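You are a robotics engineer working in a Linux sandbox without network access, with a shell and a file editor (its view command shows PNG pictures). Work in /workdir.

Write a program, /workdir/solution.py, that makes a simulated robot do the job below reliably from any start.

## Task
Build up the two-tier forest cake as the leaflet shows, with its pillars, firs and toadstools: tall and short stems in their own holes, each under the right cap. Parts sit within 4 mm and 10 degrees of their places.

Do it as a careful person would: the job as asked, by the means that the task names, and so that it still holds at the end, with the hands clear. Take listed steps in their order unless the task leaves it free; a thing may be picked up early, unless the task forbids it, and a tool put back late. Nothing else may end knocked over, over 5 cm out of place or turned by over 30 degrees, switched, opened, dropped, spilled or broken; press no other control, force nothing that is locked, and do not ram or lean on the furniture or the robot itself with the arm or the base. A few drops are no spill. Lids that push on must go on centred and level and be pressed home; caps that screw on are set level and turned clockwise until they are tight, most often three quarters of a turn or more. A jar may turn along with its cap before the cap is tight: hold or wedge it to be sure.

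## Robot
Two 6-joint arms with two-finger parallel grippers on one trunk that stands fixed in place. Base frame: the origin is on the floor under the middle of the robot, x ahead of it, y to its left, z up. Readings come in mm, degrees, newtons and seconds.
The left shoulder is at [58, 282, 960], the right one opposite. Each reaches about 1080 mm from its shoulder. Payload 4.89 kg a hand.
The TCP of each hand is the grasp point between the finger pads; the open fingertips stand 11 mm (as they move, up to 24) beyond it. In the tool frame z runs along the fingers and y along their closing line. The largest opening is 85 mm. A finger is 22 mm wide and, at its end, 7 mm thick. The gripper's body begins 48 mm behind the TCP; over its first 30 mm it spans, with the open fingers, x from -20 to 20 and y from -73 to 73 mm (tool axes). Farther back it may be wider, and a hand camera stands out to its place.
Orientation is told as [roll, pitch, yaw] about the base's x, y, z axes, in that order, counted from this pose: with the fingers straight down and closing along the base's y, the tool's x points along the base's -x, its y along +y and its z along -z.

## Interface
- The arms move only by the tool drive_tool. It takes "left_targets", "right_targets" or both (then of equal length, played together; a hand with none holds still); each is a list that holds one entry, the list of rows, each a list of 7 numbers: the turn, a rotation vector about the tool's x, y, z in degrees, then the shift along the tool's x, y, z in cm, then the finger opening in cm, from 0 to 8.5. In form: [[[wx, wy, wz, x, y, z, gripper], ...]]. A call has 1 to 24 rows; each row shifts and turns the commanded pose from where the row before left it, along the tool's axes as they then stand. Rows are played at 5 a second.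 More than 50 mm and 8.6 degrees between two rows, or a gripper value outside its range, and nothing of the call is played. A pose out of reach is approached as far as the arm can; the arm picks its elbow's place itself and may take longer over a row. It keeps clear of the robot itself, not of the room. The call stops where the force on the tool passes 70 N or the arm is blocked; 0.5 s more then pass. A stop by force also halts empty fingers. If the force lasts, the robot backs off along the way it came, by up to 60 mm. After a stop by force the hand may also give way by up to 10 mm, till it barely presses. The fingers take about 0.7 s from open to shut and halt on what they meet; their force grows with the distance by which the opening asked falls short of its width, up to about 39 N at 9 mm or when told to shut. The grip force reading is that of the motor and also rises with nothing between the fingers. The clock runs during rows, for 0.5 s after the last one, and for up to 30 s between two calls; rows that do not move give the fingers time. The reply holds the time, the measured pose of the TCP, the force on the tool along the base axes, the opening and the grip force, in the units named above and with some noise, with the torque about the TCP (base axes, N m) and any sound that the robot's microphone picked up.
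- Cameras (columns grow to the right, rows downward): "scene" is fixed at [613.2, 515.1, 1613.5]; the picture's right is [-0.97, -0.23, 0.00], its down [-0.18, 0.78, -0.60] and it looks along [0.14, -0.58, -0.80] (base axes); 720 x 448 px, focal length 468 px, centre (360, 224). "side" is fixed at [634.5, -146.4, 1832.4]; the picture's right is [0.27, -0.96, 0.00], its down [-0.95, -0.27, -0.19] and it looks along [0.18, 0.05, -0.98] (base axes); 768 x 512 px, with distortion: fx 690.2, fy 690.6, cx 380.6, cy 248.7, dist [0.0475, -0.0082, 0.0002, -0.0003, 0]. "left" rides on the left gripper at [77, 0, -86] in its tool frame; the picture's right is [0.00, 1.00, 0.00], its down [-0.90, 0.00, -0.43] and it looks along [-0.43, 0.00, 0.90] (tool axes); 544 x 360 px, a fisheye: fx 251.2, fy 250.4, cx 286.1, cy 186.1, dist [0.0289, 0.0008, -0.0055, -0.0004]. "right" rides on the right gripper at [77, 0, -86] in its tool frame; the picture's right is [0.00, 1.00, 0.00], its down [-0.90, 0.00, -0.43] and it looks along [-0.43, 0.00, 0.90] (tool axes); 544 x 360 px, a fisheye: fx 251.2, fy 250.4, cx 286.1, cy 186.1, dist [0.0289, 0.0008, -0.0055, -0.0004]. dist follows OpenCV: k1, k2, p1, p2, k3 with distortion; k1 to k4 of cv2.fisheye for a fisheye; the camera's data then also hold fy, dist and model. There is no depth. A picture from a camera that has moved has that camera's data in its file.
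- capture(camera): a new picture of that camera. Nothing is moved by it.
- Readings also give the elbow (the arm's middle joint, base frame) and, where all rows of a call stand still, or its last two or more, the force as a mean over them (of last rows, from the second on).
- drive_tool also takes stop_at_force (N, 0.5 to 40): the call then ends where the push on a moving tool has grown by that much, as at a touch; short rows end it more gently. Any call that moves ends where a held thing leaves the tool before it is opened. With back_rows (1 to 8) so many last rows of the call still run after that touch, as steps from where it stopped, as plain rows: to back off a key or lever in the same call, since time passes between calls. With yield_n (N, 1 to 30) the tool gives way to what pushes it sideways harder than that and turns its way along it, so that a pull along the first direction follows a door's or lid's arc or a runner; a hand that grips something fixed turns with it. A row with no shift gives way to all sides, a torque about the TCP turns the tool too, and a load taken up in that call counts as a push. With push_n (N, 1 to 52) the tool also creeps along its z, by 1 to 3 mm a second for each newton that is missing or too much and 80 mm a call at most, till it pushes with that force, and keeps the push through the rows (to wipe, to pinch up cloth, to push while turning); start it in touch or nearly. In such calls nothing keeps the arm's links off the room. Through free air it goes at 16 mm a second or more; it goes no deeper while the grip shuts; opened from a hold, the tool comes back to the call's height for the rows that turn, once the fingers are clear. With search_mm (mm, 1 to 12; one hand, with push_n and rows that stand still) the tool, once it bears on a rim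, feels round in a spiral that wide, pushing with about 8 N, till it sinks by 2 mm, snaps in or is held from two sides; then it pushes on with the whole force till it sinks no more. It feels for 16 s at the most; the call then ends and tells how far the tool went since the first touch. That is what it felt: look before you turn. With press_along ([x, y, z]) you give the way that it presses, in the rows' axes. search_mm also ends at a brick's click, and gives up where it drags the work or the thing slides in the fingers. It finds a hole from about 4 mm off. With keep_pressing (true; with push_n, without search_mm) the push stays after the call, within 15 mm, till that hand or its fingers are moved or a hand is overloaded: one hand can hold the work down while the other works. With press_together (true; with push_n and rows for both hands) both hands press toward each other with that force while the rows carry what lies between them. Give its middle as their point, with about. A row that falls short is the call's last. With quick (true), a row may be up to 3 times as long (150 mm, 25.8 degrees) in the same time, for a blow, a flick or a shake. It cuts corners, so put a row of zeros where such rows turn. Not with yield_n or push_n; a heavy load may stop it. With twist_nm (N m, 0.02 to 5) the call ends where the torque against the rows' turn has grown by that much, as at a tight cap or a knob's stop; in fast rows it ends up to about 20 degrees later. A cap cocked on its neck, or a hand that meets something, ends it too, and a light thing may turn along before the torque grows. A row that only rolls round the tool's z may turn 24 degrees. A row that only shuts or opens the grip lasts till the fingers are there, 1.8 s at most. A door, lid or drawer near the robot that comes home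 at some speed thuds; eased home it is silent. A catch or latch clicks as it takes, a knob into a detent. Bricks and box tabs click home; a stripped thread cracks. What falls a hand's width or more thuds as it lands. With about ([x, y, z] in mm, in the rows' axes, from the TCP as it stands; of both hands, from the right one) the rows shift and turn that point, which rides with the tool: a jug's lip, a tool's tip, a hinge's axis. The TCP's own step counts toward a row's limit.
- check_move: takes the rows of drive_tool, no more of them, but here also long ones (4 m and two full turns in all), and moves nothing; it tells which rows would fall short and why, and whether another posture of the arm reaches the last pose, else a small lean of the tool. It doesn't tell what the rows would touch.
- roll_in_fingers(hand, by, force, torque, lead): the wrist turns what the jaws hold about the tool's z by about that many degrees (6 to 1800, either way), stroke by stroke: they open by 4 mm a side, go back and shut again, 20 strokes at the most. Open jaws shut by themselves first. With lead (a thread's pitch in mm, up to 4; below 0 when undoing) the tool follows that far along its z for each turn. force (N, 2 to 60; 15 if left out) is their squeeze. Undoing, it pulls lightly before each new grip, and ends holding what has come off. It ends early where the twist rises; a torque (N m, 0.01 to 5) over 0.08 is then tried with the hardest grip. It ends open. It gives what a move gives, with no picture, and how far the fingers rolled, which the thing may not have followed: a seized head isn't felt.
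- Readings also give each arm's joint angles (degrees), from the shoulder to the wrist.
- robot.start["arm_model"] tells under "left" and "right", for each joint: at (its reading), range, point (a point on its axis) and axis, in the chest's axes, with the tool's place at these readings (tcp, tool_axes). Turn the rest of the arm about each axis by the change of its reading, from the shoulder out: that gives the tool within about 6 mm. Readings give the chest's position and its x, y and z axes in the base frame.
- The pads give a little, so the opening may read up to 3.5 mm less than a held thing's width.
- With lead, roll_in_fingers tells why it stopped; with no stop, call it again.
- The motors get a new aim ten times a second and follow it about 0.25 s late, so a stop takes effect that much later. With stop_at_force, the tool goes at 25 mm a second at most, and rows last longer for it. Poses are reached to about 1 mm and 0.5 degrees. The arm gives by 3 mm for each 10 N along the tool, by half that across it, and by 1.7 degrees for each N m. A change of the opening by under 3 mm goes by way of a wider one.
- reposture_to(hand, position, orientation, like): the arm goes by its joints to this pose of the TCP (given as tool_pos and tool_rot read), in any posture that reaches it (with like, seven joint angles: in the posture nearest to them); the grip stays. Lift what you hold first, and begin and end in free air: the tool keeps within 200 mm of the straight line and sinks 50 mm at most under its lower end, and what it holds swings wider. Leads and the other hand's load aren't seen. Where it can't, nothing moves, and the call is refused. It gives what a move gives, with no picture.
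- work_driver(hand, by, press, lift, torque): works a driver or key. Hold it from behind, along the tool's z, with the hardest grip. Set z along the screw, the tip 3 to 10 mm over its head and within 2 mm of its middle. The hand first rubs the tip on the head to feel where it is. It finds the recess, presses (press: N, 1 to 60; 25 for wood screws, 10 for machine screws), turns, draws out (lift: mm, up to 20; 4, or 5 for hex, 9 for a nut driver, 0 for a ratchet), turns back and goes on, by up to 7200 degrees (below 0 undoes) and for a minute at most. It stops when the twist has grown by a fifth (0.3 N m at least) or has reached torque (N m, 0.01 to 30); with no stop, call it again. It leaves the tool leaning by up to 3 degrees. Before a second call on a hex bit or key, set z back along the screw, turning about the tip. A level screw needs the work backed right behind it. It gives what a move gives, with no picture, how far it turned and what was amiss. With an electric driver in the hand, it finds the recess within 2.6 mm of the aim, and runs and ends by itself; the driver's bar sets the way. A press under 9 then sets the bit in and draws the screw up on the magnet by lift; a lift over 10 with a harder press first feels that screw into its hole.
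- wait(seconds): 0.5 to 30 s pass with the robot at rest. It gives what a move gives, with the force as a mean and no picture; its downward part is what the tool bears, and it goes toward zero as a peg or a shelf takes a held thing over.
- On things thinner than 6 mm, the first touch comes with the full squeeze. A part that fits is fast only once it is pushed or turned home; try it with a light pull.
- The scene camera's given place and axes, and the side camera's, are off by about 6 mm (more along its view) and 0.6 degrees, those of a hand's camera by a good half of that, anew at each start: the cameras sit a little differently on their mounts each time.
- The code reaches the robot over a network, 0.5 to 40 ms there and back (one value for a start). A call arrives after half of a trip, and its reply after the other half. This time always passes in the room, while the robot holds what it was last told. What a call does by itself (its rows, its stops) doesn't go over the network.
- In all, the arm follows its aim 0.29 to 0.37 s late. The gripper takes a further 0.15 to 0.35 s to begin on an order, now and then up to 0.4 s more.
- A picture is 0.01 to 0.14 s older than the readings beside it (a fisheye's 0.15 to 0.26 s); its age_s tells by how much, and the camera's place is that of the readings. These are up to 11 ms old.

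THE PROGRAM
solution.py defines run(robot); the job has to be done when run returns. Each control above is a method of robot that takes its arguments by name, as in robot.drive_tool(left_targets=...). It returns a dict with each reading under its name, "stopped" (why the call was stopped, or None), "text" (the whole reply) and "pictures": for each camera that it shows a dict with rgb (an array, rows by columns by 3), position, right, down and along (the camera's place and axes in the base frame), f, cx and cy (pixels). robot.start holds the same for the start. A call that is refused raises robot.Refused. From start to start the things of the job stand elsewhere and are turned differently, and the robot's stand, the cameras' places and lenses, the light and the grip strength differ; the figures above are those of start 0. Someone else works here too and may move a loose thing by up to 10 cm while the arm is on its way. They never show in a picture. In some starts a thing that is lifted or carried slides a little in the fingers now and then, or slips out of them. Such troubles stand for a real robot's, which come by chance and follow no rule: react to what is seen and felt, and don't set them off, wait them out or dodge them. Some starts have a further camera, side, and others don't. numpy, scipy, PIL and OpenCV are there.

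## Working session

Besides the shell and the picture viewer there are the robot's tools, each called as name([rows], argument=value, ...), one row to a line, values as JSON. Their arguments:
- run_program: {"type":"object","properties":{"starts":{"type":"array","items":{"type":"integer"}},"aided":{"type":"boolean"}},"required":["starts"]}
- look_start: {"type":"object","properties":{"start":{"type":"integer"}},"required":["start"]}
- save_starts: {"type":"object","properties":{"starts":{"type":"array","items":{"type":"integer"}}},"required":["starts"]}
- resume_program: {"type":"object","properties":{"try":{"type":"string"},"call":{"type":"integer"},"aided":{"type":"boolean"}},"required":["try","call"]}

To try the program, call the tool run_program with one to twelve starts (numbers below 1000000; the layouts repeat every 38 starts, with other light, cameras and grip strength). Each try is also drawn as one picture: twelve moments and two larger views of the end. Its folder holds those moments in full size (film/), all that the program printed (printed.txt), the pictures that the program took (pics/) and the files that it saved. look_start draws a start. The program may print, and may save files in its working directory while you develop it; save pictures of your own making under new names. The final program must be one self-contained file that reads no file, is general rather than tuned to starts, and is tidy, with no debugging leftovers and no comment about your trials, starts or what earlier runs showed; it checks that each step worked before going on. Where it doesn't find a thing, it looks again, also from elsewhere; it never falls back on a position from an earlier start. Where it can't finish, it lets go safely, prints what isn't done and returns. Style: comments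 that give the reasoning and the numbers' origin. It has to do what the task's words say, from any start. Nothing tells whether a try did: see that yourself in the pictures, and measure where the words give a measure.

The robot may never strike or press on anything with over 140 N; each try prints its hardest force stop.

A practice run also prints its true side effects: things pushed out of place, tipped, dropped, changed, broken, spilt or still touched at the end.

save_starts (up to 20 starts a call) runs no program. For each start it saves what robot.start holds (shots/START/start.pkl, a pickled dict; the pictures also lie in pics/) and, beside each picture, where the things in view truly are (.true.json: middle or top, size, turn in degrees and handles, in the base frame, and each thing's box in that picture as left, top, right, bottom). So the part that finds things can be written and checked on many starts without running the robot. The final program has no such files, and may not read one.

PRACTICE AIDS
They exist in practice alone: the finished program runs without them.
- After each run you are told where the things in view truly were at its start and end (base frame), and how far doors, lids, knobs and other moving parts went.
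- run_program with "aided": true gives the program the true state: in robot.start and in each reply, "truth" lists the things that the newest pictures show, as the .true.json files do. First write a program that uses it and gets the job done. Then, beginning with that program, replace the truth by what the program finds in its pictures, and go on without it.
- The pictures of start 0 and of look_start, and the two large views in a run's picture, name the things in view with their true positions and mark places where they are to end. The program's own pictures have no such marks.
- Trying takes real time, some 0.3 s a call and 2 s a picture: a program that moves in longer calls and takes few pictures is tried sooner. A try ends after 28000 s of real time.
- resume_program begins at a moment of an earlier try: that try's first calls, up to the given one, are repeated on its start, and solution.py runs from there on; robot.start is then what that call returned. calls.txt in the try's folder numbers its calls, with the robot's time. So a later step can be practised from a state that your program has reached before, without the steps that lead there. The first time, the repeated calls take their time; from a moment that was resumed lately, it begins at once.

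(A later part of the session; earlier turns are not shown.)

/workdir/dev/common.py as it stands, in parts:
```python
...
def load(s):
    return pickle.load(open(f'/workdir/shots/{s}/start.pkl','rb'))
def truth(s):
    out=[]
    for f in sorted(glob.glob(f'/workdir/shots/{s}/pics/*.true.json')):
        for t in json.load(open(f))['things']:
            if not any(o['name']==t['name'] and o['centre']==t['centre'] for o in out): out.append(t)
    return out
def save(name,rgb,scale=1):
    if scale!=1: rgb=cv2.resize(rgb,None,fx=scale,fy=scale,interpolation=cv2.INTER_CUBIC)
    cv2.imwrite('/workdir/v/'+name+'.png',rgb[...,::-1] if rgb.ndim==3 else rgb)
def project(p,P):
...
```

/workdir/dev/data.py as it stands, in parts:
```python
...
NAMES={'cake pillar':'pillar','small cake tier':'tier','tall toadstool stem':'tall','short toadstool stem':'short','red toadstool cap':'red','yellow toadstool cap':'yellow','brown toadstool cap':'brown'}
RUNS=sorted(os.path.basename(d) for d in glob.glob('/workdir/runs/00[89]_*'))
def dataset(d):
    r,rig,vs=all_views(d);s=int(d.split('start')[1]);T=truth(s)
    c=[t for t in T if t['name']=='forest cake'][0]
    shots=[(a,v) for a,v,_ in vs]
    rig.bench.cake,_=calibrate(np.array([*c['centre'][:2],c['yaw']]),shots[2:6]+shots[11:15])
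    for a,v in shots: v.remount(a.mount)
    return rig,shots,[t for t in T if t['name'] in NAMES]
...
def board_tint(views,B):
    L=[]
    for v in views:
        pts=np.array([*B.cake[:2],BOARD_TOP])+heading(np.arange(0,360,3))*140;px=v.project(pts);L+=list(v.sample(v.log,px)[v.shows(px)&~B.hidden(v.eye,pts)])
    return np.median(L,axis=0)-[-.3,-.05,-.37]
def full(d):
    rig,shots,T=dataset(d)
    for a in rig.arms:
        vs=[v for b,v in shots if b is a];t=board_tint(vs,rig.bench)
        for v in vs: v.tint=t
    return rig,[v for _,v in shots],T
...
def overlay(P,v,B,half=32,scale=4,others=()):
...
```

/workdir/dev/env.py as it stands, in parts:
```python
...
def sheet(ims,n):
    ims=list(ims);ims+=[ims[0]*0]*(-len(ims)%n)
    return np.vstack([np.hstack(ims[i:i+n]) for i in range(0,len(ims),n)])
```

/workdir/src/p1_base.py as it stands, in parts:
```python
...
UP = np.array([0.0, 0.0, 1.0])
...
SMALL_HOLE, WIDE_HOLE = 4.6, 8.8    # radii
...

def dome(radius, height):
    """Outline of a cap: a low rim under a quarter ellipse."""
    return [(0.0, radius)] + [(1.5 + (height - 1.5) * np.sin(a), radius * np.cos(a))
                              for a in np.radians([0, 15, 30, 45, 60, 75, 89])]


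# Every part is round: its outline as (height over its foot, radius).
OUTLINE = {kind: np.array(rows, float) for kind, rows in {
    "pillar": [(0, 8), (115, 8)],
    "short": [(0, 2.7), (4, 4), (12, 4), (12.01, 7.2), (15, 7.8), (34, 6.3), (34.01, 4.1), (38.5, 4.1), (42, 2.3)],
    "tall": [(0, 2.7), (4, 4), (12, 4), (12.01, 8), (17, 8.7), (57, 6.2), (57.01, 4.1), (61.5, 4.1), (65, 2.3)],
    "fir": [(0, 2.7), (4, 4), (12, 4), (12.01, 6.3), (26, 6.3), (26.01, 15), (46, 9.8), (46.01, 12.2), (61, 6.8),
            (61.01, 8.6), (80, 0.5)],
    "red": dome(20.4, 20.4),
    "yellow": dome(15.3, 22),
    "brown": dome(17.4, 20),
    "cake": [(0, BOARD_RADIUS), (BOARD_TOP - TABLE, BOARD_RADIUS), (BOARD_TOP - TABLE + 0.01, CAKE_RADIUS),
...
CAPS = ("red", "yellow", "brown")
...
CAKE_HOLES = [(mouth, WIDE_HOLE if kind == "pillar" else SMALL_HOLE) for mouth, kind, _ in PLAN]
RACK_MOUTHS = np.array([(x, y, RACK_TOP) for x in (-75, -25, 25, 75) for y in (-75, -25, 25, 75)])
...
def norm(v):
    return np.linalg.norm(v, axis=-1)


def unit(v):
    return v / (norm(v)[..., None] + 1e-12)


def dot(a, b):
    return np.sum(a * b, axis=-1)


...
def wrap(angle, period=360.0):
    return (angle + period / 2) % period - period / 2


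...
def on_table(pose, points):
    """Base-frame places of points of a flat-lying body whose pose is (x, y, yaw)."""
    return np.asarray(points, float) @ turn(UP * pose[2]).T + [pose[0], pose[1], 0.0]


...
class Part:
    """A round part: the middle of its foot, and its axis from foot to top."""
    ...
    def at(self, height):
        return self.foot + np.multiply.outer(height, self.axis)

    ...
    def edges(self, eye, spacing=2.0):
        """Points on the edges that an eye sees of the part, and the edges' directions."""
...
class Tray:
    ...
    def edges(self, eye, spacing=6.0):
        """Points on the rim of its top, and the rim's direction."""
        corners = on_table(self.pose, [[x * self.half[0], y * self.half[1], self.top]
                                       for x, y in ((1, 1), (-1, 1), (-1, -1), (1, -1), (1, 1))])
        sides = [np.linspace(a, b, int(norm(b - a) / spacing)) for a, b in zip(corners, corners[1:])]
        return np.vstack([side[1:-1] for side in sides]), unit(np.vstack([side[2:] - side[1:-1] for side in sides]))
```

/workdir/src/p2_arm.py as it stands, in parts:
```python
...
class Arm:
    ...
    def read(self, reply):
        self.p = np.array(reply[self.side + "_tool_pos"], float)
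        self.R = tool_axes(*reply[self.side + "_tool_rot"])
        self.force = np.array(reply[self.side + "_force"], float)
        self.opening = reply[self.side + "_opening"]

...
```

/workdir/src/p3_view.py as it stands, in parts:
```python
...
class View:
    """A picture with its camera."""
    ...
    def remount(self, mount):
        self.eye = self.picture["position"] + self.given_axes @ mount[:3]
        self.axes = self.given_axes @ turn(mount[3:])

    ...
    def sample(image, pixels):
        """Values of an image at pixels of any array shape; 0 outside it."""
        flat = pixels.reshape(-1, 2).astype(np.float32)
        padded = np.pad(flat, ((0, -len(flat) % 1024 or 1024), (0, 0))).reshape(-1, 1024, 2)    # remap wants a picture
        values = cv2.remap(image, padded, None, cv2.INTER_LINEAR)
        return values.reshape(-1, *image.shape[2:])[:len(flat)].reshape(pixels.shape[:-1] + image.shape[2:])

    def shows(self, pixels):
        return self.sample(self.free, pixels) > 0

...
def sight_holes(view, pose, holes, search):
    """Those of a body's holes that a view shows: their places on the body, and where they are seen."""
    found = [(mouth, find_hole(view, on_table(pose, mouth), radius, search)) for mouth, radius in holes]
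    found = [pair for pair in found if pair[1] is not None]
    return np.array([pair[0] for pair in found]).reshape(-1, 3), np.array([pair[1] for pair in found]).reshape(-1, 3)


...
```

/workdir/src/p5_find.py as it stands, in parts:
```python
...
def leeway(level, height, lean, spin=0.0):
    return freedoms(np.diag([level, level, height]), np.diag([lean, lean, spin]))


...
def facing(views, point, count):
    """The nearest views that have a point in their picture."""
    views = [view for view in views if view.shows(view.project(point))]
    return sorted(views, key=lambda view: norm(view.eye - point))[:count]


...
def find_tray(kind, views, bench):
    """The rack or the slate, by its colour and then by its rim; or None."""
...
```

View /workdir/v/a.png

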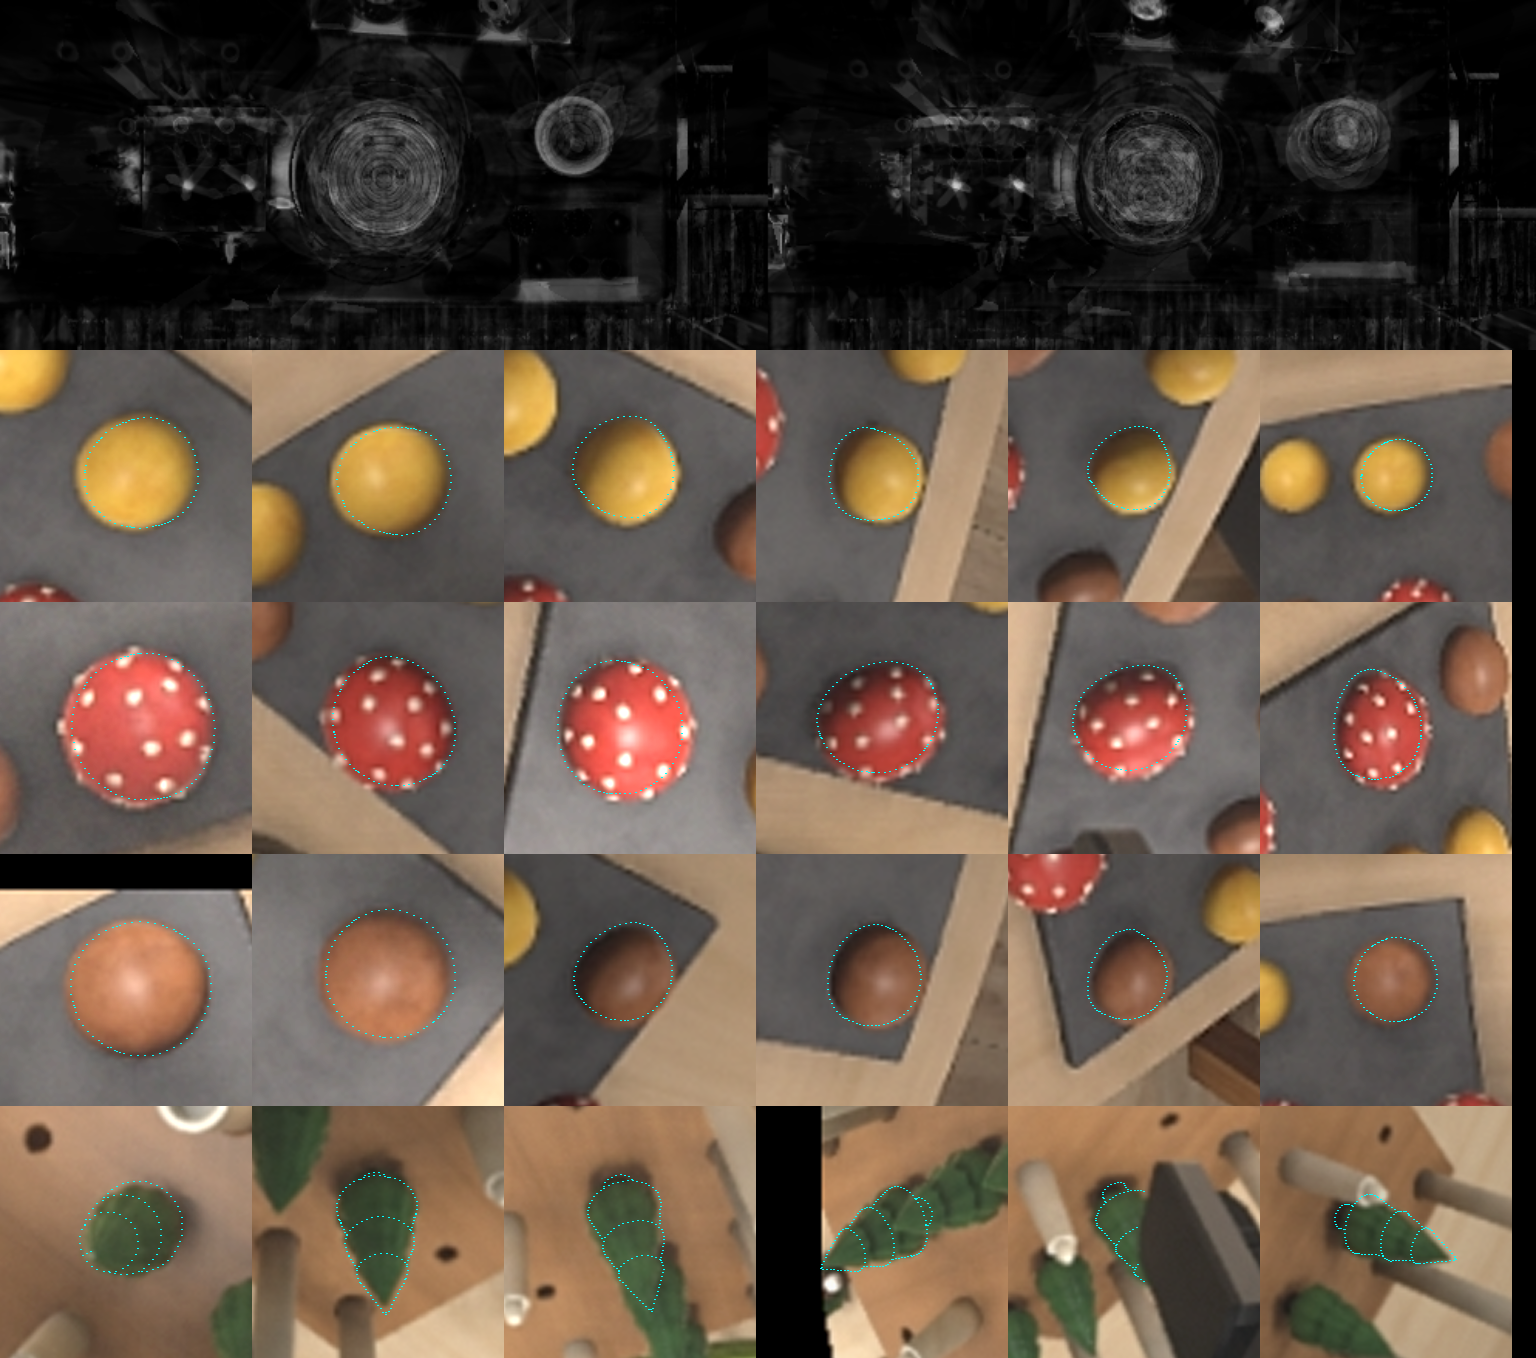

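```bash
cd /workdir; python3 - <<'E'
exec(open('/workdir/dev/data.py').read())
from common import grid
cal=pickle.load(open('runs/006_start34/cal.pk','rb'));T=truth(34)
V=[]
for f in glob.glob('runs/00[567]_start34/*.pkl'):
    n=os.path.basename(f)
    if n[0] in 'rtu' and not n.startswith(('tall','red','t4')) or n.startswith('yel0'):
        V.append((f,View(pickle.load(open(f,'rb')),cal[0])))
rows=[]
for t in T:
    if NAMES.get(t['name']) in CAPS and t['tilt']==0:
        c=np.array(t['centre']);c[2]=t['foot_top_z'][0]
        vs=sorted([(unit(v.eye-c)[2]+norm(v.eye-c)/1500,f,v) for f,v in V if v.shows(v.project(c)) and norm(v.eye-c)<330],key=lambda x:x[0])[:4];ims=[]
        for e,f,v in vs:
            P=Part(NAMES[t['name']],c);ims.append(overlay(P,v,type('B',(),{'hidden':lambda s,e,p,w:np.zeros(len(p),bool)})(),40,5)) if setattr(v,'hands',[(np.zeros((1,6)),np.zeros(3),np.eye(3))]) is None else 0
            print(t['name'],t['size'],t['foot_top_z'],f,np.degrees(np.arcsin(unit(v.eye-c)[2])).round(),norm(v.eye-c).round())
        rows.append(np.hstack(ims))
save('a',np.vstack(rows[:3]))
E
```

```text
red toadstool cap [42.0, 42.0, 21.0] [748.0, 769.0] runs/005_start34/r1.pkl 25.0 190.0
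red toadstool cap [42.0, 42.0, 21.0] [748.0, 769.0] runs/007_start34/yel0.pkl 36.0 192.0
red toadstool cap [42.0, 42.0, 21.0] [748.0, 769.0] runs/005_start34/r5.pkl 45.0 312.0
red toadstool cap [42.0, 42.0, 21.0] [748.0, 769.0] runs/006_start34/r0.pkl 48.0 325.0
yellow toadstool cap [31.0, 31.0, 22.0] [748.0, 770.0] runs/005_start34/r1.pkl 40.0 128.0
yellow toadstool cap [31.0, 31.0, 22.0] [748.0, 770.0] runs/007_start34/yel0.pkl 55.0 139.0
yellow toadstool cap [31.0, 31.0, 22.0] [748.0, 770.0] runs/005_start34/r0.pkl 76.0 246.0
brown toadstool cap [35.0, 35.0, 20.0] [748.0, 768.0] runs/005_start34/r1.pkl 24.0 200.0
brown toadstool cap [35.0, 35.0, 20.0] [748.0, 768.0] runs/007_start34/yel0.pkl 35.0 201.0
brown toadstool cap [35.0, 35.0, 20.0] [748.0, 768.0] runs/005_start34/r2.pkl 43.0 127.0
brown toadstool cap [35.0, 35.0, 20.0] [748.0, 768.0] runs/005_start34/r0.pkl 58.0 283.0
brown toadstool cap [35.0, 35.0, 20.0] [748.0, 768.0] runs/005_start34/r1.pkl 37.0 136.0
brown toadstool cap [35.0, 35.0, 20.0] [748.0, 768.0] runs/007_start34/yel0.pkl 51.0 147.0
brown toadstool cap [35.0, 35.0, 20.0] [748.0, 768.0] runs/005_start34/r5.pkl 43.0 325.0
brown toadstool cap [35.0, 35.0, 20.0] [748.0, 768.0] runs/006_start34/r2.pkl 47.0 329.0Traceback (most recent call last):
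  File "<stdin>", line 18, in <module>
    return _nx.concatenate(arrs, 0, dtype=dtype, casting=casting)
           ~~~~~~~~~~~~~~~^^^^^^^^^^^^^^^^^^^^^^^^^^^^^^^^^^^^^^^
ValueError: all the input array dimensions except for the concatenation axis must match exactly, but along dimension 1, the array at index 0 has size 1600 and the array at index 1 has size 1200
```

View /workdir/v/a.png

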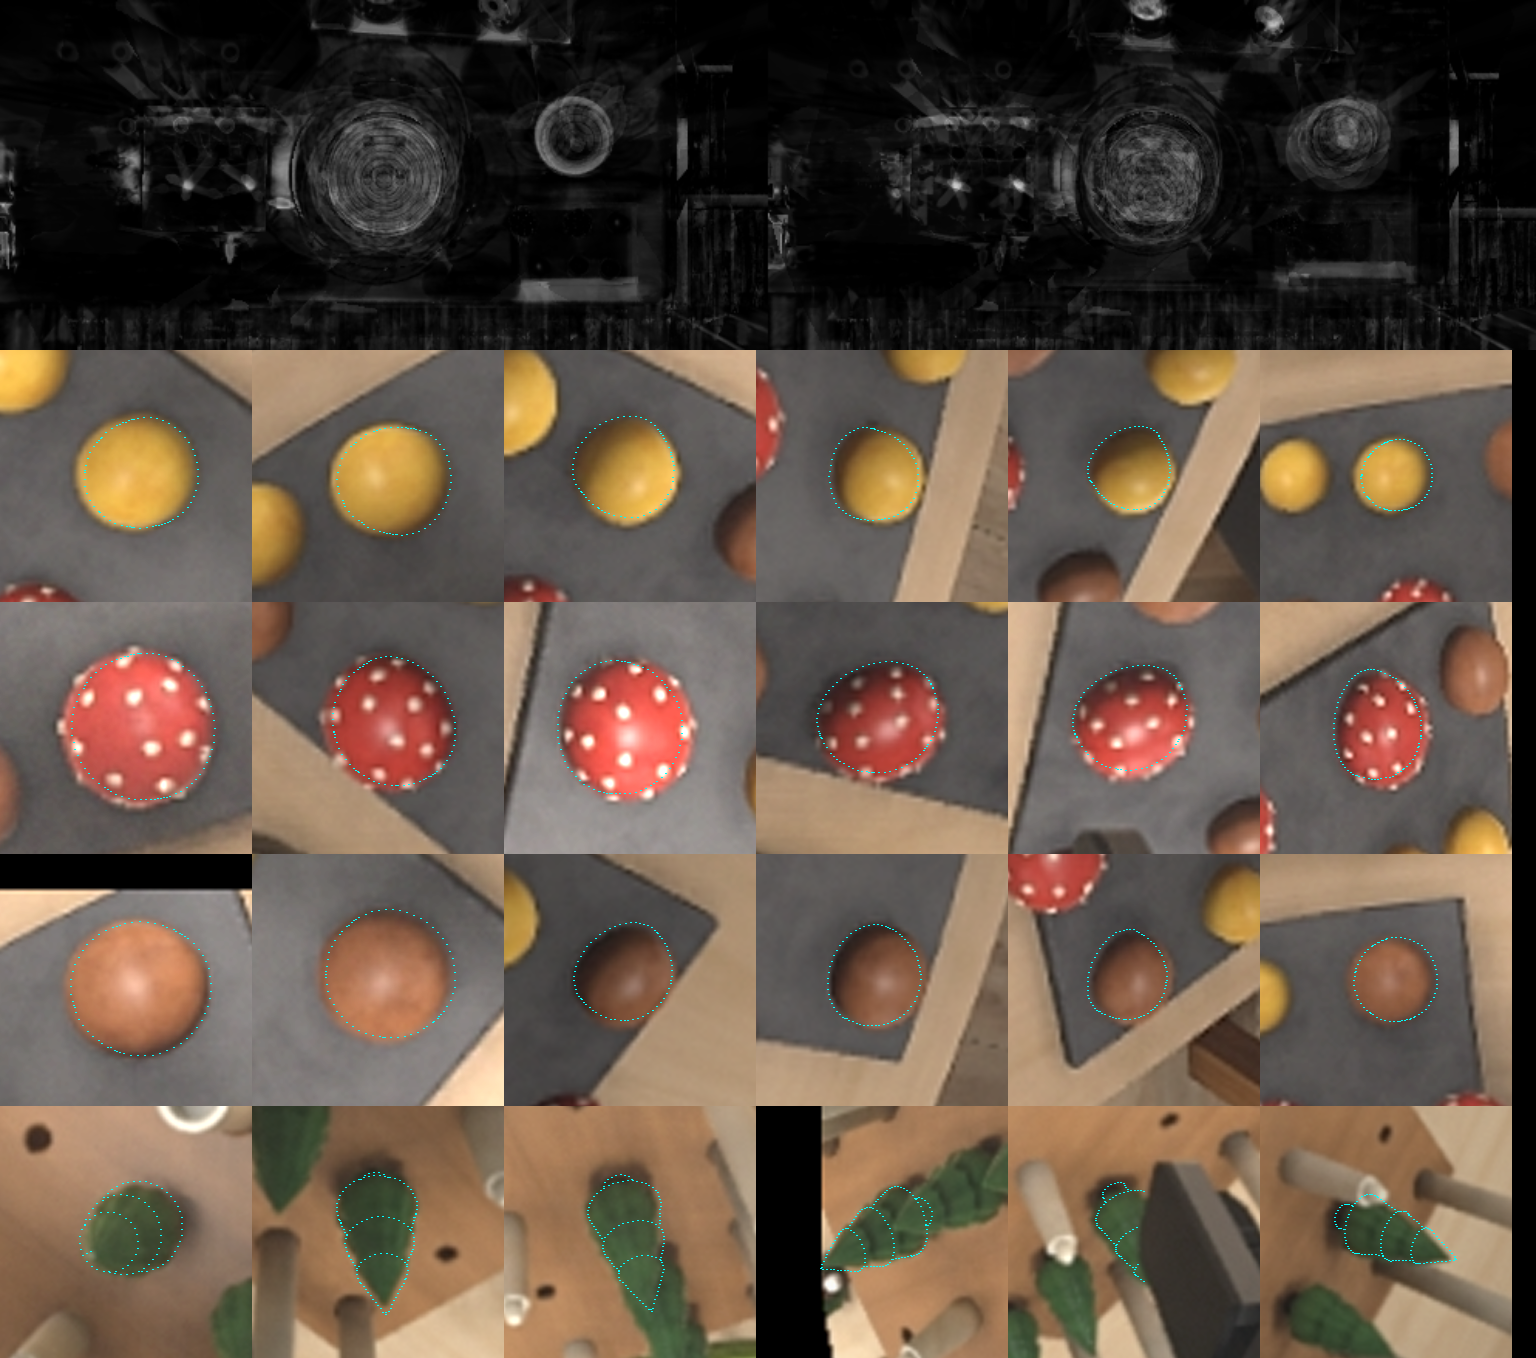

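```bash
cd /workdir; echo "if os.path.exists('/workdir/v/a.png'): os.remove('/workdir/v/a.png')" >> dev/env.py; python3 - <<'E'
exec(open('/workdir/dev/data.py').read())
cal=pickle.load(open('runs/006_start34/cal.pk','rb'));T=truth(34)
ims=[]
for f in ('runs/005_start34/r1.pkl','runs/007_start34/yel0.pkl'):
  v=View(pickle.load(open(f,'rb')),cal[0]);v.hands=[(np.zeros((1,6)),np.zeros(3),np.eye(3))]
  for t in T:
    if NAMES.get(t['name']) in CAPS and t['tilt']==0:
        c=np.array(t['centre']);c[2]=t['foot_top_z'][0]
        P=Part(NAMES[t['name']],c);ims.append(overlay(P,v,type('B',(),{'hidden':lambda s,e,p,w:np.zeros(len(p),bool)})(),40,4))
save('a',sheet(ims,4))
E
```

```text
(no output)
```

View /workdir/v/a.png

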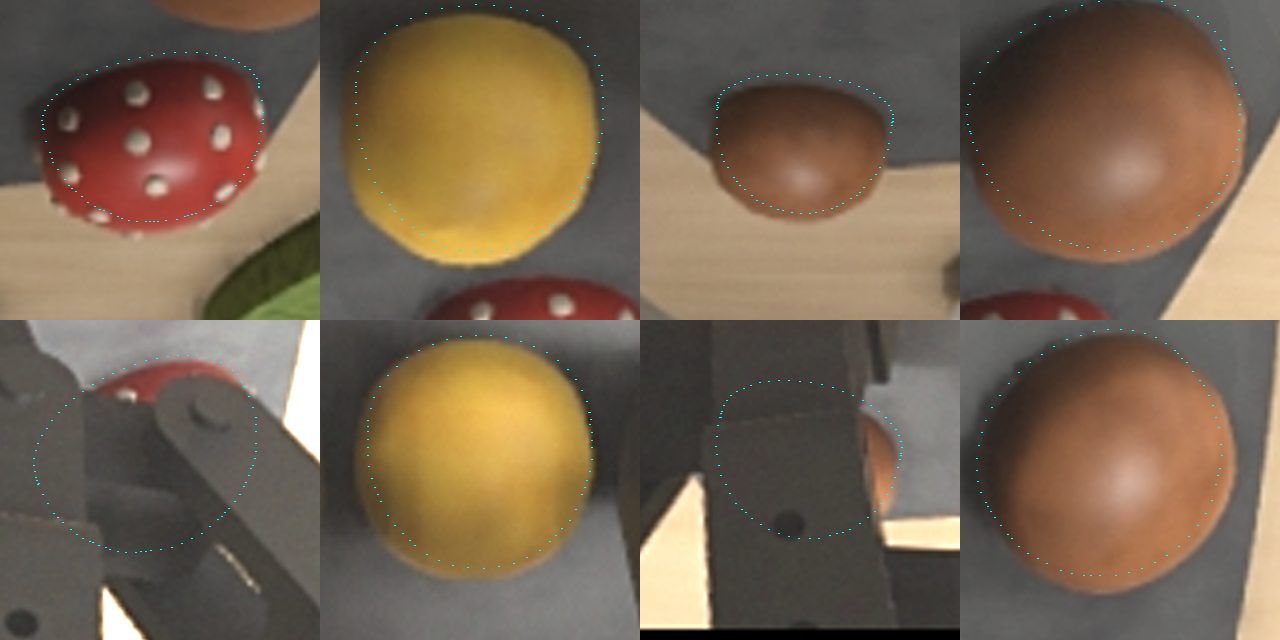

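```bash
cd /workdir; cat > dev/capfit.py <<'E'
exec(open('/workdir/dev/data.py').read())
from scipy.optimize import minimize
items={k:[] for k in CAPS}
def keep(v): v.edge_field; v.rgb=v.log=v.grey=None;return v
for d in RUNS:
    rig,views,T=full(d);B=rig.bench
    for t in T:
        k=NAMES[t['name']]
        if k in CAPS and t['tilt']==0:
            P=Part(k,[*t['centre'][:2],t['foot_top_z'][0]]);items[k].append([P,[v for v in facing(views,P.middle,6) if norm(v.eye-P.middle)<330],B])
    for v in views: keep(v)
cal=pickle.load(open('runs/006_start34/cal.pk','rb'))
v=View(pickle.load(open('runs/005_start34/r1.pkl','rb')),cal[0]);v.hands=[(np.zeros((1,6)),np.zeros(3),np.eye(3))]
class NB: hidden=lambda s,e,p,w:np.zeros(len(p),bool)
for t in truth(34):
    k=NAMES.get(t['name'])
    if k in CAPS and t['tilt']==0: items[k]+=[[Part(k,[*t['centre'][:2],t['foot_top_z'][0]]),[v],None]]*4
for k,(r,H) in (('yellow',(15.3,22)),('brown',(17.4,20)),('red',(20.4,20.4))):
    o=np.array([(0,r-1.5),(.1*H,r-.5),(.3*H,r),(.5*H,r*.96),(.7*H,r*.83),(.87*H,r*.6),(.97*H,r*.3),(H,.3)])
    for it in range(7):
        OUTLINE[k]=o;A=[];b=[];sc=[]
        run=np.diff(o,axis=0);nrm=unit(run)[:,::-1]*[-1,1];vn=unit(np.vstack([nrm[:1],nrm])+np.vstack([nrm,nrm[-1:]]));vn[0]=[0,1];vn[-1]=[1,0]
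        for item in items[k]:
            P=Part(k,item[0].foot);vs=item[1]
            if len(vs)>1 and it in (0,2,4): P=fit(P,vs,NB(),leeway(1,0,0));item[0]=P;sc.append(P.score)
            for v in vs:
                pts,dr=P.edges(v.eye,1.5);px=v.project(pts);ok=v.shows(px);pts,dr,px=pts[ok],dr[ok],px[ok]
                n3=unit(np.cross(dr,pts-v.eye));n3*=np.sign(dot(n3,pts-P.at(6.)))[:,None]
                g=v.project(pts+n3)-px;al=unit(v.project(pts+dr)-px);n2=al[:,::-1]*[1,-1];s=dot(g,n2);n2*=np.sign(s)[:,None];s=abs(s)
                off=np.arange(-3,3.1,.25);F=dot(v.sample(v.edge_field,px[:,None]+(off*s[:,None])[...,None]*n2[:,None]),np.stack([n2[:,0]**2-n2[:,1]**2,2*n2[:,0]*n2[:,1]],-1)[:,None]).clip(0)**4
                w=F.sum(1);e=F@off/(w+1e-9);h=(pts-P.foot)[:,2];sp=unit((pts-P.foot)*[1,1,0])
                basis=np.stack([np.interp(h,o[:,0],np.eye(len(o))[j])*(vn[j,0]*n3[:,2]+vn[j,1]*dot(n3,sp)) for j in range(len(o))],1)
                ok=F.max(1)>.15;A.append(basis[ok]);b.append(e[ok])
        A=np.vstack(A);b=np.concatenate(b);x=least_squares(lambda x:np.r_[A@x-b,3*x,3*np.diff(x)],np.zeros(len(o)),loss='soft_l1',f_scale=.4).x
        o=o+x[:,None]*vn
        if it in(0,4,6): print(k,it,np.mean(sc) if sc else '',o.round(1).tolist(),np.median(abs(A@x-b)))
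E
python3 dev/capfit.py
```

```text
yellow 0 0.7633983723705666 [[0.0, 13.8], [2.2, 14.9], [6.6, 15.5], [11.1, 15.2], [15.9, 13.4], [19.5, 9.5], [21.4, 4.6], [22.0, 0.3]] 0.37097345742575116
yellow 4 0.7893924336727268 [[0.0, 13.6], [2.2, 14.9], [6.6, 15.5], [11.1, 15.1], [15.9, 13.5], [20.0, 9.7], [21.6, 4.7], [22.1, 0.3]] 0.34757245094796474
yellow 6  [[0.0, 13.5], [2.2, 14.9], [6.6, 15.5], [11.1, 15.1], [15.9, 13.5], [20.0, 9.7], [21.6, 4.7], [22.1, 0.3]] 0.3513373212966111
brown 0 0.7311661639118898 [[0.0, 16.0], [2.0, 16.9], [6.0, 17.5], [10.2, 17.1], [14.6, 15.2], [18.0, 10.8], [20.2, 5.4], [20.4, 0.3]] 0.41278947253558096
brown 4 0.7496099819809307 [[0.0, 16.2], [2.0, 16.9], [6.0, 17.4], [10.1, 17.1], [14.7, 15.3], [17.8, 10.7], [20.7, 5.5], [20.5, 0.3]] 0.37184026674550696
brown 6  [[0.0, 16.2], [2.0, 16.9], [6.0, 17.4], [10.1, 17.1], [14.7, 15.3], [17.8, 10.7], [20.6, 5.5], [20.4, 0.3]] 0.3769310172351455
red 0 0.4255770337910642 [[0.0, 19.5], [1.9, 20.5], [6.1, 21.2], [10.5, 20.4], [14.9, 17.6], [18.5, 12.6], [19.9, 6.1], [20.5, 0.3]] 0.5658602673768853
red 4 0.5341073909388943 [[0.0, 19.5], [1.7, 20.9], [6.2, 21.3], [10.6, 20.6], [15.3, 18.0], [18.7, 12.7], [20.0, 6.2], [20.5, 0.3]] 0.44526418796890704
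red 6  [[0.0, 19.2], [1.7, 21.0], [6.1, 21.3], [10.6, 20.6], [15.3, 18.0], [18.7, 12.7], [20.0, 6.2], [20.5, 0.3]] 0.4509729979700321
```

```bash
cd /workdir; python3 - <<'E'
s=open('src/p1_base.py').read()
a=s.index('def dome');b=s.index('# Every part is round')
s=s[:a]+'''def dome(radius, height):
    """Outline of a cap; all three kinds are this one shape, scaled."""
    return np.array([(0, 0.9), (0.1, 0.97), (0.3, 1), (0.5, 0.98), (0.72, 0.86), (0.89, 0.61), (0.98, 0.3), (1, 0.02)]) * (height, radius)


'''+s[b:]
s=s.replace('dome(20.4, 20.4)','dome(21.0, 20.7)').replace('dome(15.3, 22)','dome(15.4, 22.1)').replace('dome(17.4, 20)','dome(17.5, 20.3)')
open('src/p1_base.py','w').write(s)
E
python3 - <<'E'
exec(open('/workdir/dev/data.py').read())
for d in RUNS:
    rig,views,T=full(d);B=rig.bench
    for t in T:
        k=NAMES[t['name']]
        if k in('short','tall') and t['foot_top_z'][0]<745:
            c=np.array(t['centre']);c[2]=t['foot_top_z'][1]-4 if t['tilt']<5 else 752
            out=[]
            for v in facing(views,c,5):
                u,w=v.project(c).round().astype(int);pa=(v.log-v.tint)[max(w-3,0):w+4,u-3:u+4].reshape(-1,3);q=pa[np.argsort(pa[:,2])[-8:]].mean(0)
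                bg=np.median((v.log-v.tint)[max(w-25,0):w+25,u-25:u+25].reshape(-1,3),axis=0)
                out.append(f'[{q[2]-bg[2]:.2f} {q[2]-q[0]:.2f} {bg[2]-bg[0]:.2f}]')
            print(d[4:],k,t['tilt'],*out)
E
```

```text
start2 short 0 [0.25 0.17 0.04] [0.24 0.22 0.07] [0.19 0.18 0.06] [0.13 0.18 0.08] [0.09 0.17 0.08]
start2 short 0 [0.20 0.17 0.06] [0.67 0.28 -0.16] [0.57 0.24 -0.11] [0.48 0.22 -0.07] [0.12 0.15 0.06]
start2 short 0 [0.26 0.21 0.08] [0.67 0.27 -0.19] [0.12 0.16 0.08] [0.61 0.20 -0.24] [0.66 0.21 -0.21]
start22 short 0 [0.29 0.18 0.02] [0.12 0.14 0.02] [0.18 0.14 0.03] [0.14 0.14 0.04] [0.16 0.14 0.03]
start22 tall 0 [0.64 0.21 -0.05] [0.79 0.17 -0.12] [0.39 0.15 0.01] [0.69 0.14 -0.23] [0.66 0.14 -0.22]
start30 short 0 [0.45 0.25 0.05] [0.13 0.14 0.05] [0.17 0.19 0.07] [0.19 0.19 0.06] [0.04 0.13 0.10]
start30 short 0 [0.30 0.21 0.06] [0.72 0.23 -0.21] [0.70 0.21 -0.22] [0.64 0.23 -0.23] [0.16 0.17 0.07]
start15 short 0 [0.41 0.20 0.05] [0.20 0.16 0.04] [0.25 0.19 0.03] [0.24 0.19 0.06] [0.14 0.16 0.05]
start15 short 93 [0.31 0.20 0.08] [0.41 0.25 0.07] [0.43 0.24 0.06] [0.27 0.21 0.07] [0.41 0.24 0.05]
start19 short 0 [0.47 0.20 -0.02] [0.53 0.22 0.01] [0.26 0.18 0.03] [0.07 0.12 0.04] [0.28 0.17 0.03]
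start19 short 93 [0.40 0.23 0.06] [0.43 0.24 0.06] [0.36 0.22 0.05] [0.33 0.22 0.05] [0.42 0.25 0.03]
start19 short 0 [0.28 0.19 0.05] [0.78 0.23 -0.22] [0.76 0.22 -0.22] [0.23 0.17 0.05] [0.23 0.17 0.06]
start26 short 0 [0.60 0.24 -0.05] [0.56 0.21 -0.05] [0.19 0.14 0.02] [0.16 0.12 0.02] [0.27 0.20 0.04]
start26 short 93 [0.47 0.20 0.07] [0.72 0.24 0.00] [0.68 0.30 0.01] [0.72 0.20 -0.03] [0.56 0.21 0.02]
start26 short 93 [0.34 0.21 0.05] [0.39 0.35 0.07] [0.44 0.25 0.06] [0.42 0.29 0.05] [0.40 0.30 0.06]
start32 short 0 [0.36 0.21 0.03] [0.28 0.19 0.03] [0.25 0.18 0.04] [0.19 0.14 0.04] [0.23 0.16 0.04]
start32 short 93 [0.41 0.21 0.03] [0.45 0.23 0.03] [0.36 0.21 0.04] [0.52 0.23 0.04] [0.44 0.23 0.04]
start37 short 0 [0.41 0.22 0.05] [0.29 0.19 0.04] [0.25 0.18 0.06] [0.20 0.16 0.05] [0.16 0.13 0.04]
start6 short 93 [0.48 0.22 0.04] [0.38 0.22 0.03] [0.45 0.23 0.04] [0.40 0.21 0.01] [0.39 0.21 0.02]
start6 tall 0 [0.55 0.17 0.01] [0.73 0.17 -0.11] [0.51 0.17 0.03] [0.68 0.15 -0.17] [0.70 0.14 -0.15]
```

```bash
cd /workdir; cat > dev/ba2.py <<'E'
exec(open('/workdir/dev/data.py').read())
from scipy.sparse import lil_matrix
obs=[];x0=[];tr=[]
RH=[(m,SMALL_HOLE) for m in RACK_MOUTHS]
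for i,d in enumerate(RUNS):
    rig,shots,T=dataset(d);B=rig.bench
    for a in rig.arms:
        vs=[v for b,v in shots if b is a];t=board_tint(vs,B)
        for v in vs: v.tint=t
    R=find_tray('rack',[v for _,v in shots],B);R.pose[2]=wrap(R.pose[2]+90,90)-90
    x0+=[*B.cake,*R.pose,*rig.arms[0].mount,*rig.arms[1].mount];tr.append(([t for t in truth(int(d.split('start')[1])) if t['name']=='forest cake'][0]['centre'][:2],np.mean([t['centre'][:2] for t in T if t['name']=='cake pillar'],axis=0)))
    for a,v in shots:
        for b,(pose,H) in enumerate(((B.cake,CAKE_HOLES),(R.pose,RH))):
            m,seen=sight_holes(v,pose,H,3.)
            ok=norm(seen-v.eye)<380
            if ok.any(): obs.append((i,a is rig.arms[1],b,v,[int(np.argmin(norm(np.array([h for h,_ in H])-q))) for q in m[ok]],v.project(seen[ok])))
        v.rgb=v.log=v.grey=None;v.maps={};v.__dict__.pop('edge_field',0)
C0=np.array([h for h,_ in CAKE_HOLES]);n=len(x0)
def f(x,parts=False):
    g=x[n:];C=C0.copy();C[:,:2]+=g[:26].reshape(-1,2);C[:,2]+=np.where(C0[:,2]>800,g[26],g[27]);Rm=RACK_MOUTHS*[1+g[29]/75,1+g[29]/75,1]+UP*g[28];out=[]
    for i,a,b,v,idx,px in obs:
        y=x[18*i:18*i+18];v.remount(y[6+6*a:12+6*a]);out.append((v.project(on_table(y[3*b:3*b+3],(C,Rm)[b][idx]))-px).ravel())
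    if parts: return out
    return np.concatenate(out+[.5*g[:26],(.3*x[:n].reshape(-1,18)[:,6:]/np.tile([2.5]*3+[.25]*3,2)).ravel()])
x=np.r_[x0,np.zeros(30)];m=len(f(x));J=lil_matrix((m,len(x)));k=0
for i,a,b,v,idx,px in obs: J[k:k+px.size,18*i:18*i+18]=1;k+=px.size
for j in range(len(RUNS)): J[k+26+12*j:k+38+12*j,18*j:18*j+18]=1
J[:,n:]=1
print(m,np.median(abs(f(x))));r=least_squares(f,x,loss='soft_l1',f_scale=.4,jac_sparsity=J,x_scale='jac',max_nfev=25);print(np.median(abs(r.fun)));g=r.x[n:];print(g[:26].reshape(-1,2).T,g[26:])
for i in range(len(RUNS)):
    y=r.x[18*i:18*i+18];print(RUNS[i],y[:2]-tr[i][0],on_table(y[3:6],[0,75,0])[:2]-tr[i][1],y[6:],'|',y[6:9]-x[18*i+6:18*i+9],y[12:15]-x[18*i+12:18*i+15])
o=f(r.x,True)
for (i,a,b,v,idx,px),e in list(zip(obs,o))[:30]: print(i,a,b,len(idx),e.reshape(-1,2).mean(0),e.reshape(-1,2).std(0))
E
python3 dev/ba2.py
```

```text
2394 0.27747585816811693
0.2030579903858296
[[ 0.08  0.01  0.04 -0.02  0.02 -0.04 -0.07 -0.13  0.12  0.28  0.09 -0.17 -0.21]
 [-0.07 -0.1  -0.03 -0.04 -0.04 -0.    0.03 -0.02  0.06 -0.05  0.02  0.11  0.13]] [ 0.2  -0.03 -0.21 -0.06]
008_start2 [ 0.47 -0.56] [ 0.48 -1.29] [-0.98 -3.8   2.06  0.26  0.05 -0.17 -2.02  2.71 -3.54 -0.3  -0.19  0.41] | [-0.09  0.37  0.41] [0.17 0.51 0.37]
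008_start22 [0.17 0.46] [0.64 0.31] [ 1.53 -0.34 -4.06  0.18  0.33  0.03 -4.8  -0.45  1.68 -0.1  -0.46  0.38] | [-0.25  0.25  0.32] [ 0.32 -0.19 -0.01]
008_start30 [ 0.33 -0.2 ] [ 0.85 -0.9 ] [ 1.64  2.87  5.26 -0.2  -0.38 -0.06  0.37  1.97 -1.27 -0.07 -0.18 -0.14] | [ 0.28 -0.53  0.35] [0.43 0.08 0.26]
009_start15 [-0.77 -0.69] [-1.56 -0.16] [ 0.66 -1.99 -3.44 -0.36  0.08 -0.06 -2.56  1.62  5.11 -0.3  -0.07  0.09] | [-0.11 -1.03  0.12] [-0.41 -0.49 -0.44]
009_start19 [0.74 0.43] [ 0.51 -0.22] [ 1.76  0.63  0.03 -0.28 -0.09 -0.25  3.98  3.14  1.6  -0.29 -0.08  0.1 ] | [0.4  0.27 0.12] [0.99 0.43 0.67]
009_start26 [-0.85 -0.83] [-1.1  -0.82] [ 0.16  1.39 -6.13 -0.4   0.07 -0.6   1.4  -1.98 -1.35 -0.19  0.08 -0.24] | [-0.33 -0.28 -0.36] [-0.58 -0.18  0.02]
009_start32 [0.53 0.1 ] [-0.3  -0.81] [-1.17  2.42 -9.21 -0.24 -0.08  0.28  1.04 -0.12  8.24 -0.14 -0.04  0.18] | [0.3  0.   0.16] [0.98 0.89 0.19]
009_start37 [-0.5  -0.54] [-0.93 -0.64] [ 0.93  0.04  3.26 -0.18 -0.09 -0.    0.22 -0.9   3.52 -0.37  0.31 -0.42] | [-0.1  -0.37 -0.24] [-0.79 -0.07 -0.07]
009_start6 [-0.66  0.5 ] [-0.82 -0.43] [-1.91  0.27  2.18  0.04 -0.03 -0.27 -0.81  0.52  4.35  0.37 -0.61 -0.03] | [ 0.15  0.12 -0.14] [0.08 0.51 0.  ]
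0 False 0 2 [0.41 0.27] [0.05 0.03]
0 False 0 8 [-0.12  0.64] [0.1  0.16]
0 False 0 12 [0.25 0.27] [0.31 0.25]
0 False 1 3 [ 0.08 -0.15] [0.06 0.02]
0 False 0 7 [ 0.37 -0.11] [0.12 0.14]
0 False 0 9 [-0.44 -0.17] [0.17 0.24]
0 False 1 3 [-0.01 -0.09] [0.09 0.06]
0 False 0 3 [ 0.09 -0.15] [0.07 0.15]
0 False 1 4 [-0.19  0.03] [0.05 0.08]
0 False 0 2 [-0.25 -0.37] [0.05 0.02]
0 False 1 5 [-0.09 -0.15] [0.05 0.1 ]
0 False 1 5 [-0.06 -0.24] [0.06 0.12]
0 False 1 3 [-0.01  0.08] [0.02 0.08]
0 False 0 3 [-0.17 -0.46] [0.03 0.18]
0 False 1 7 [ 0.08 -0.07] [0.15 0.08]
0 True 0 7 [-0.45  0.31] [0.11 0.17]
0 True 0 12 [-0.47 -0.25] [0.34 0.2 ]
0 True 1 3 [-0.42  0.4 ] [0.17 0.71]
0 True 0 10 [ 0.41 -0.22] [0.27 0.25]
0 True 0 10 [0.96 0.47] [0.35 0.3 ]
0 True 0 3 [-0.03 -0.33] [0.16 0.06]
0 True 0 2 [ 0.19 -0.05] [0.07 0.04]
0 True 0 2 [-0.17  0.36] [0.   0.21]
1 True 0 2 [0.39 0.08] [0.01 0.04]
1 False 0 9 [0.34 0.04] [0.33 0.23]
1 False 0 11 [ 0.17 -0.28] [0.18 0.12]
1 False 1 2 [0.2 0.8] [0.31 0.13]
1 False 0 8 [-0.04 -0.23] [0.12 0.23]
1 False 0 10 [-0.4   0.25] [0.21 0.26]
1 False 1 3 [-0.12  0.06] [0.09 0.05]
```

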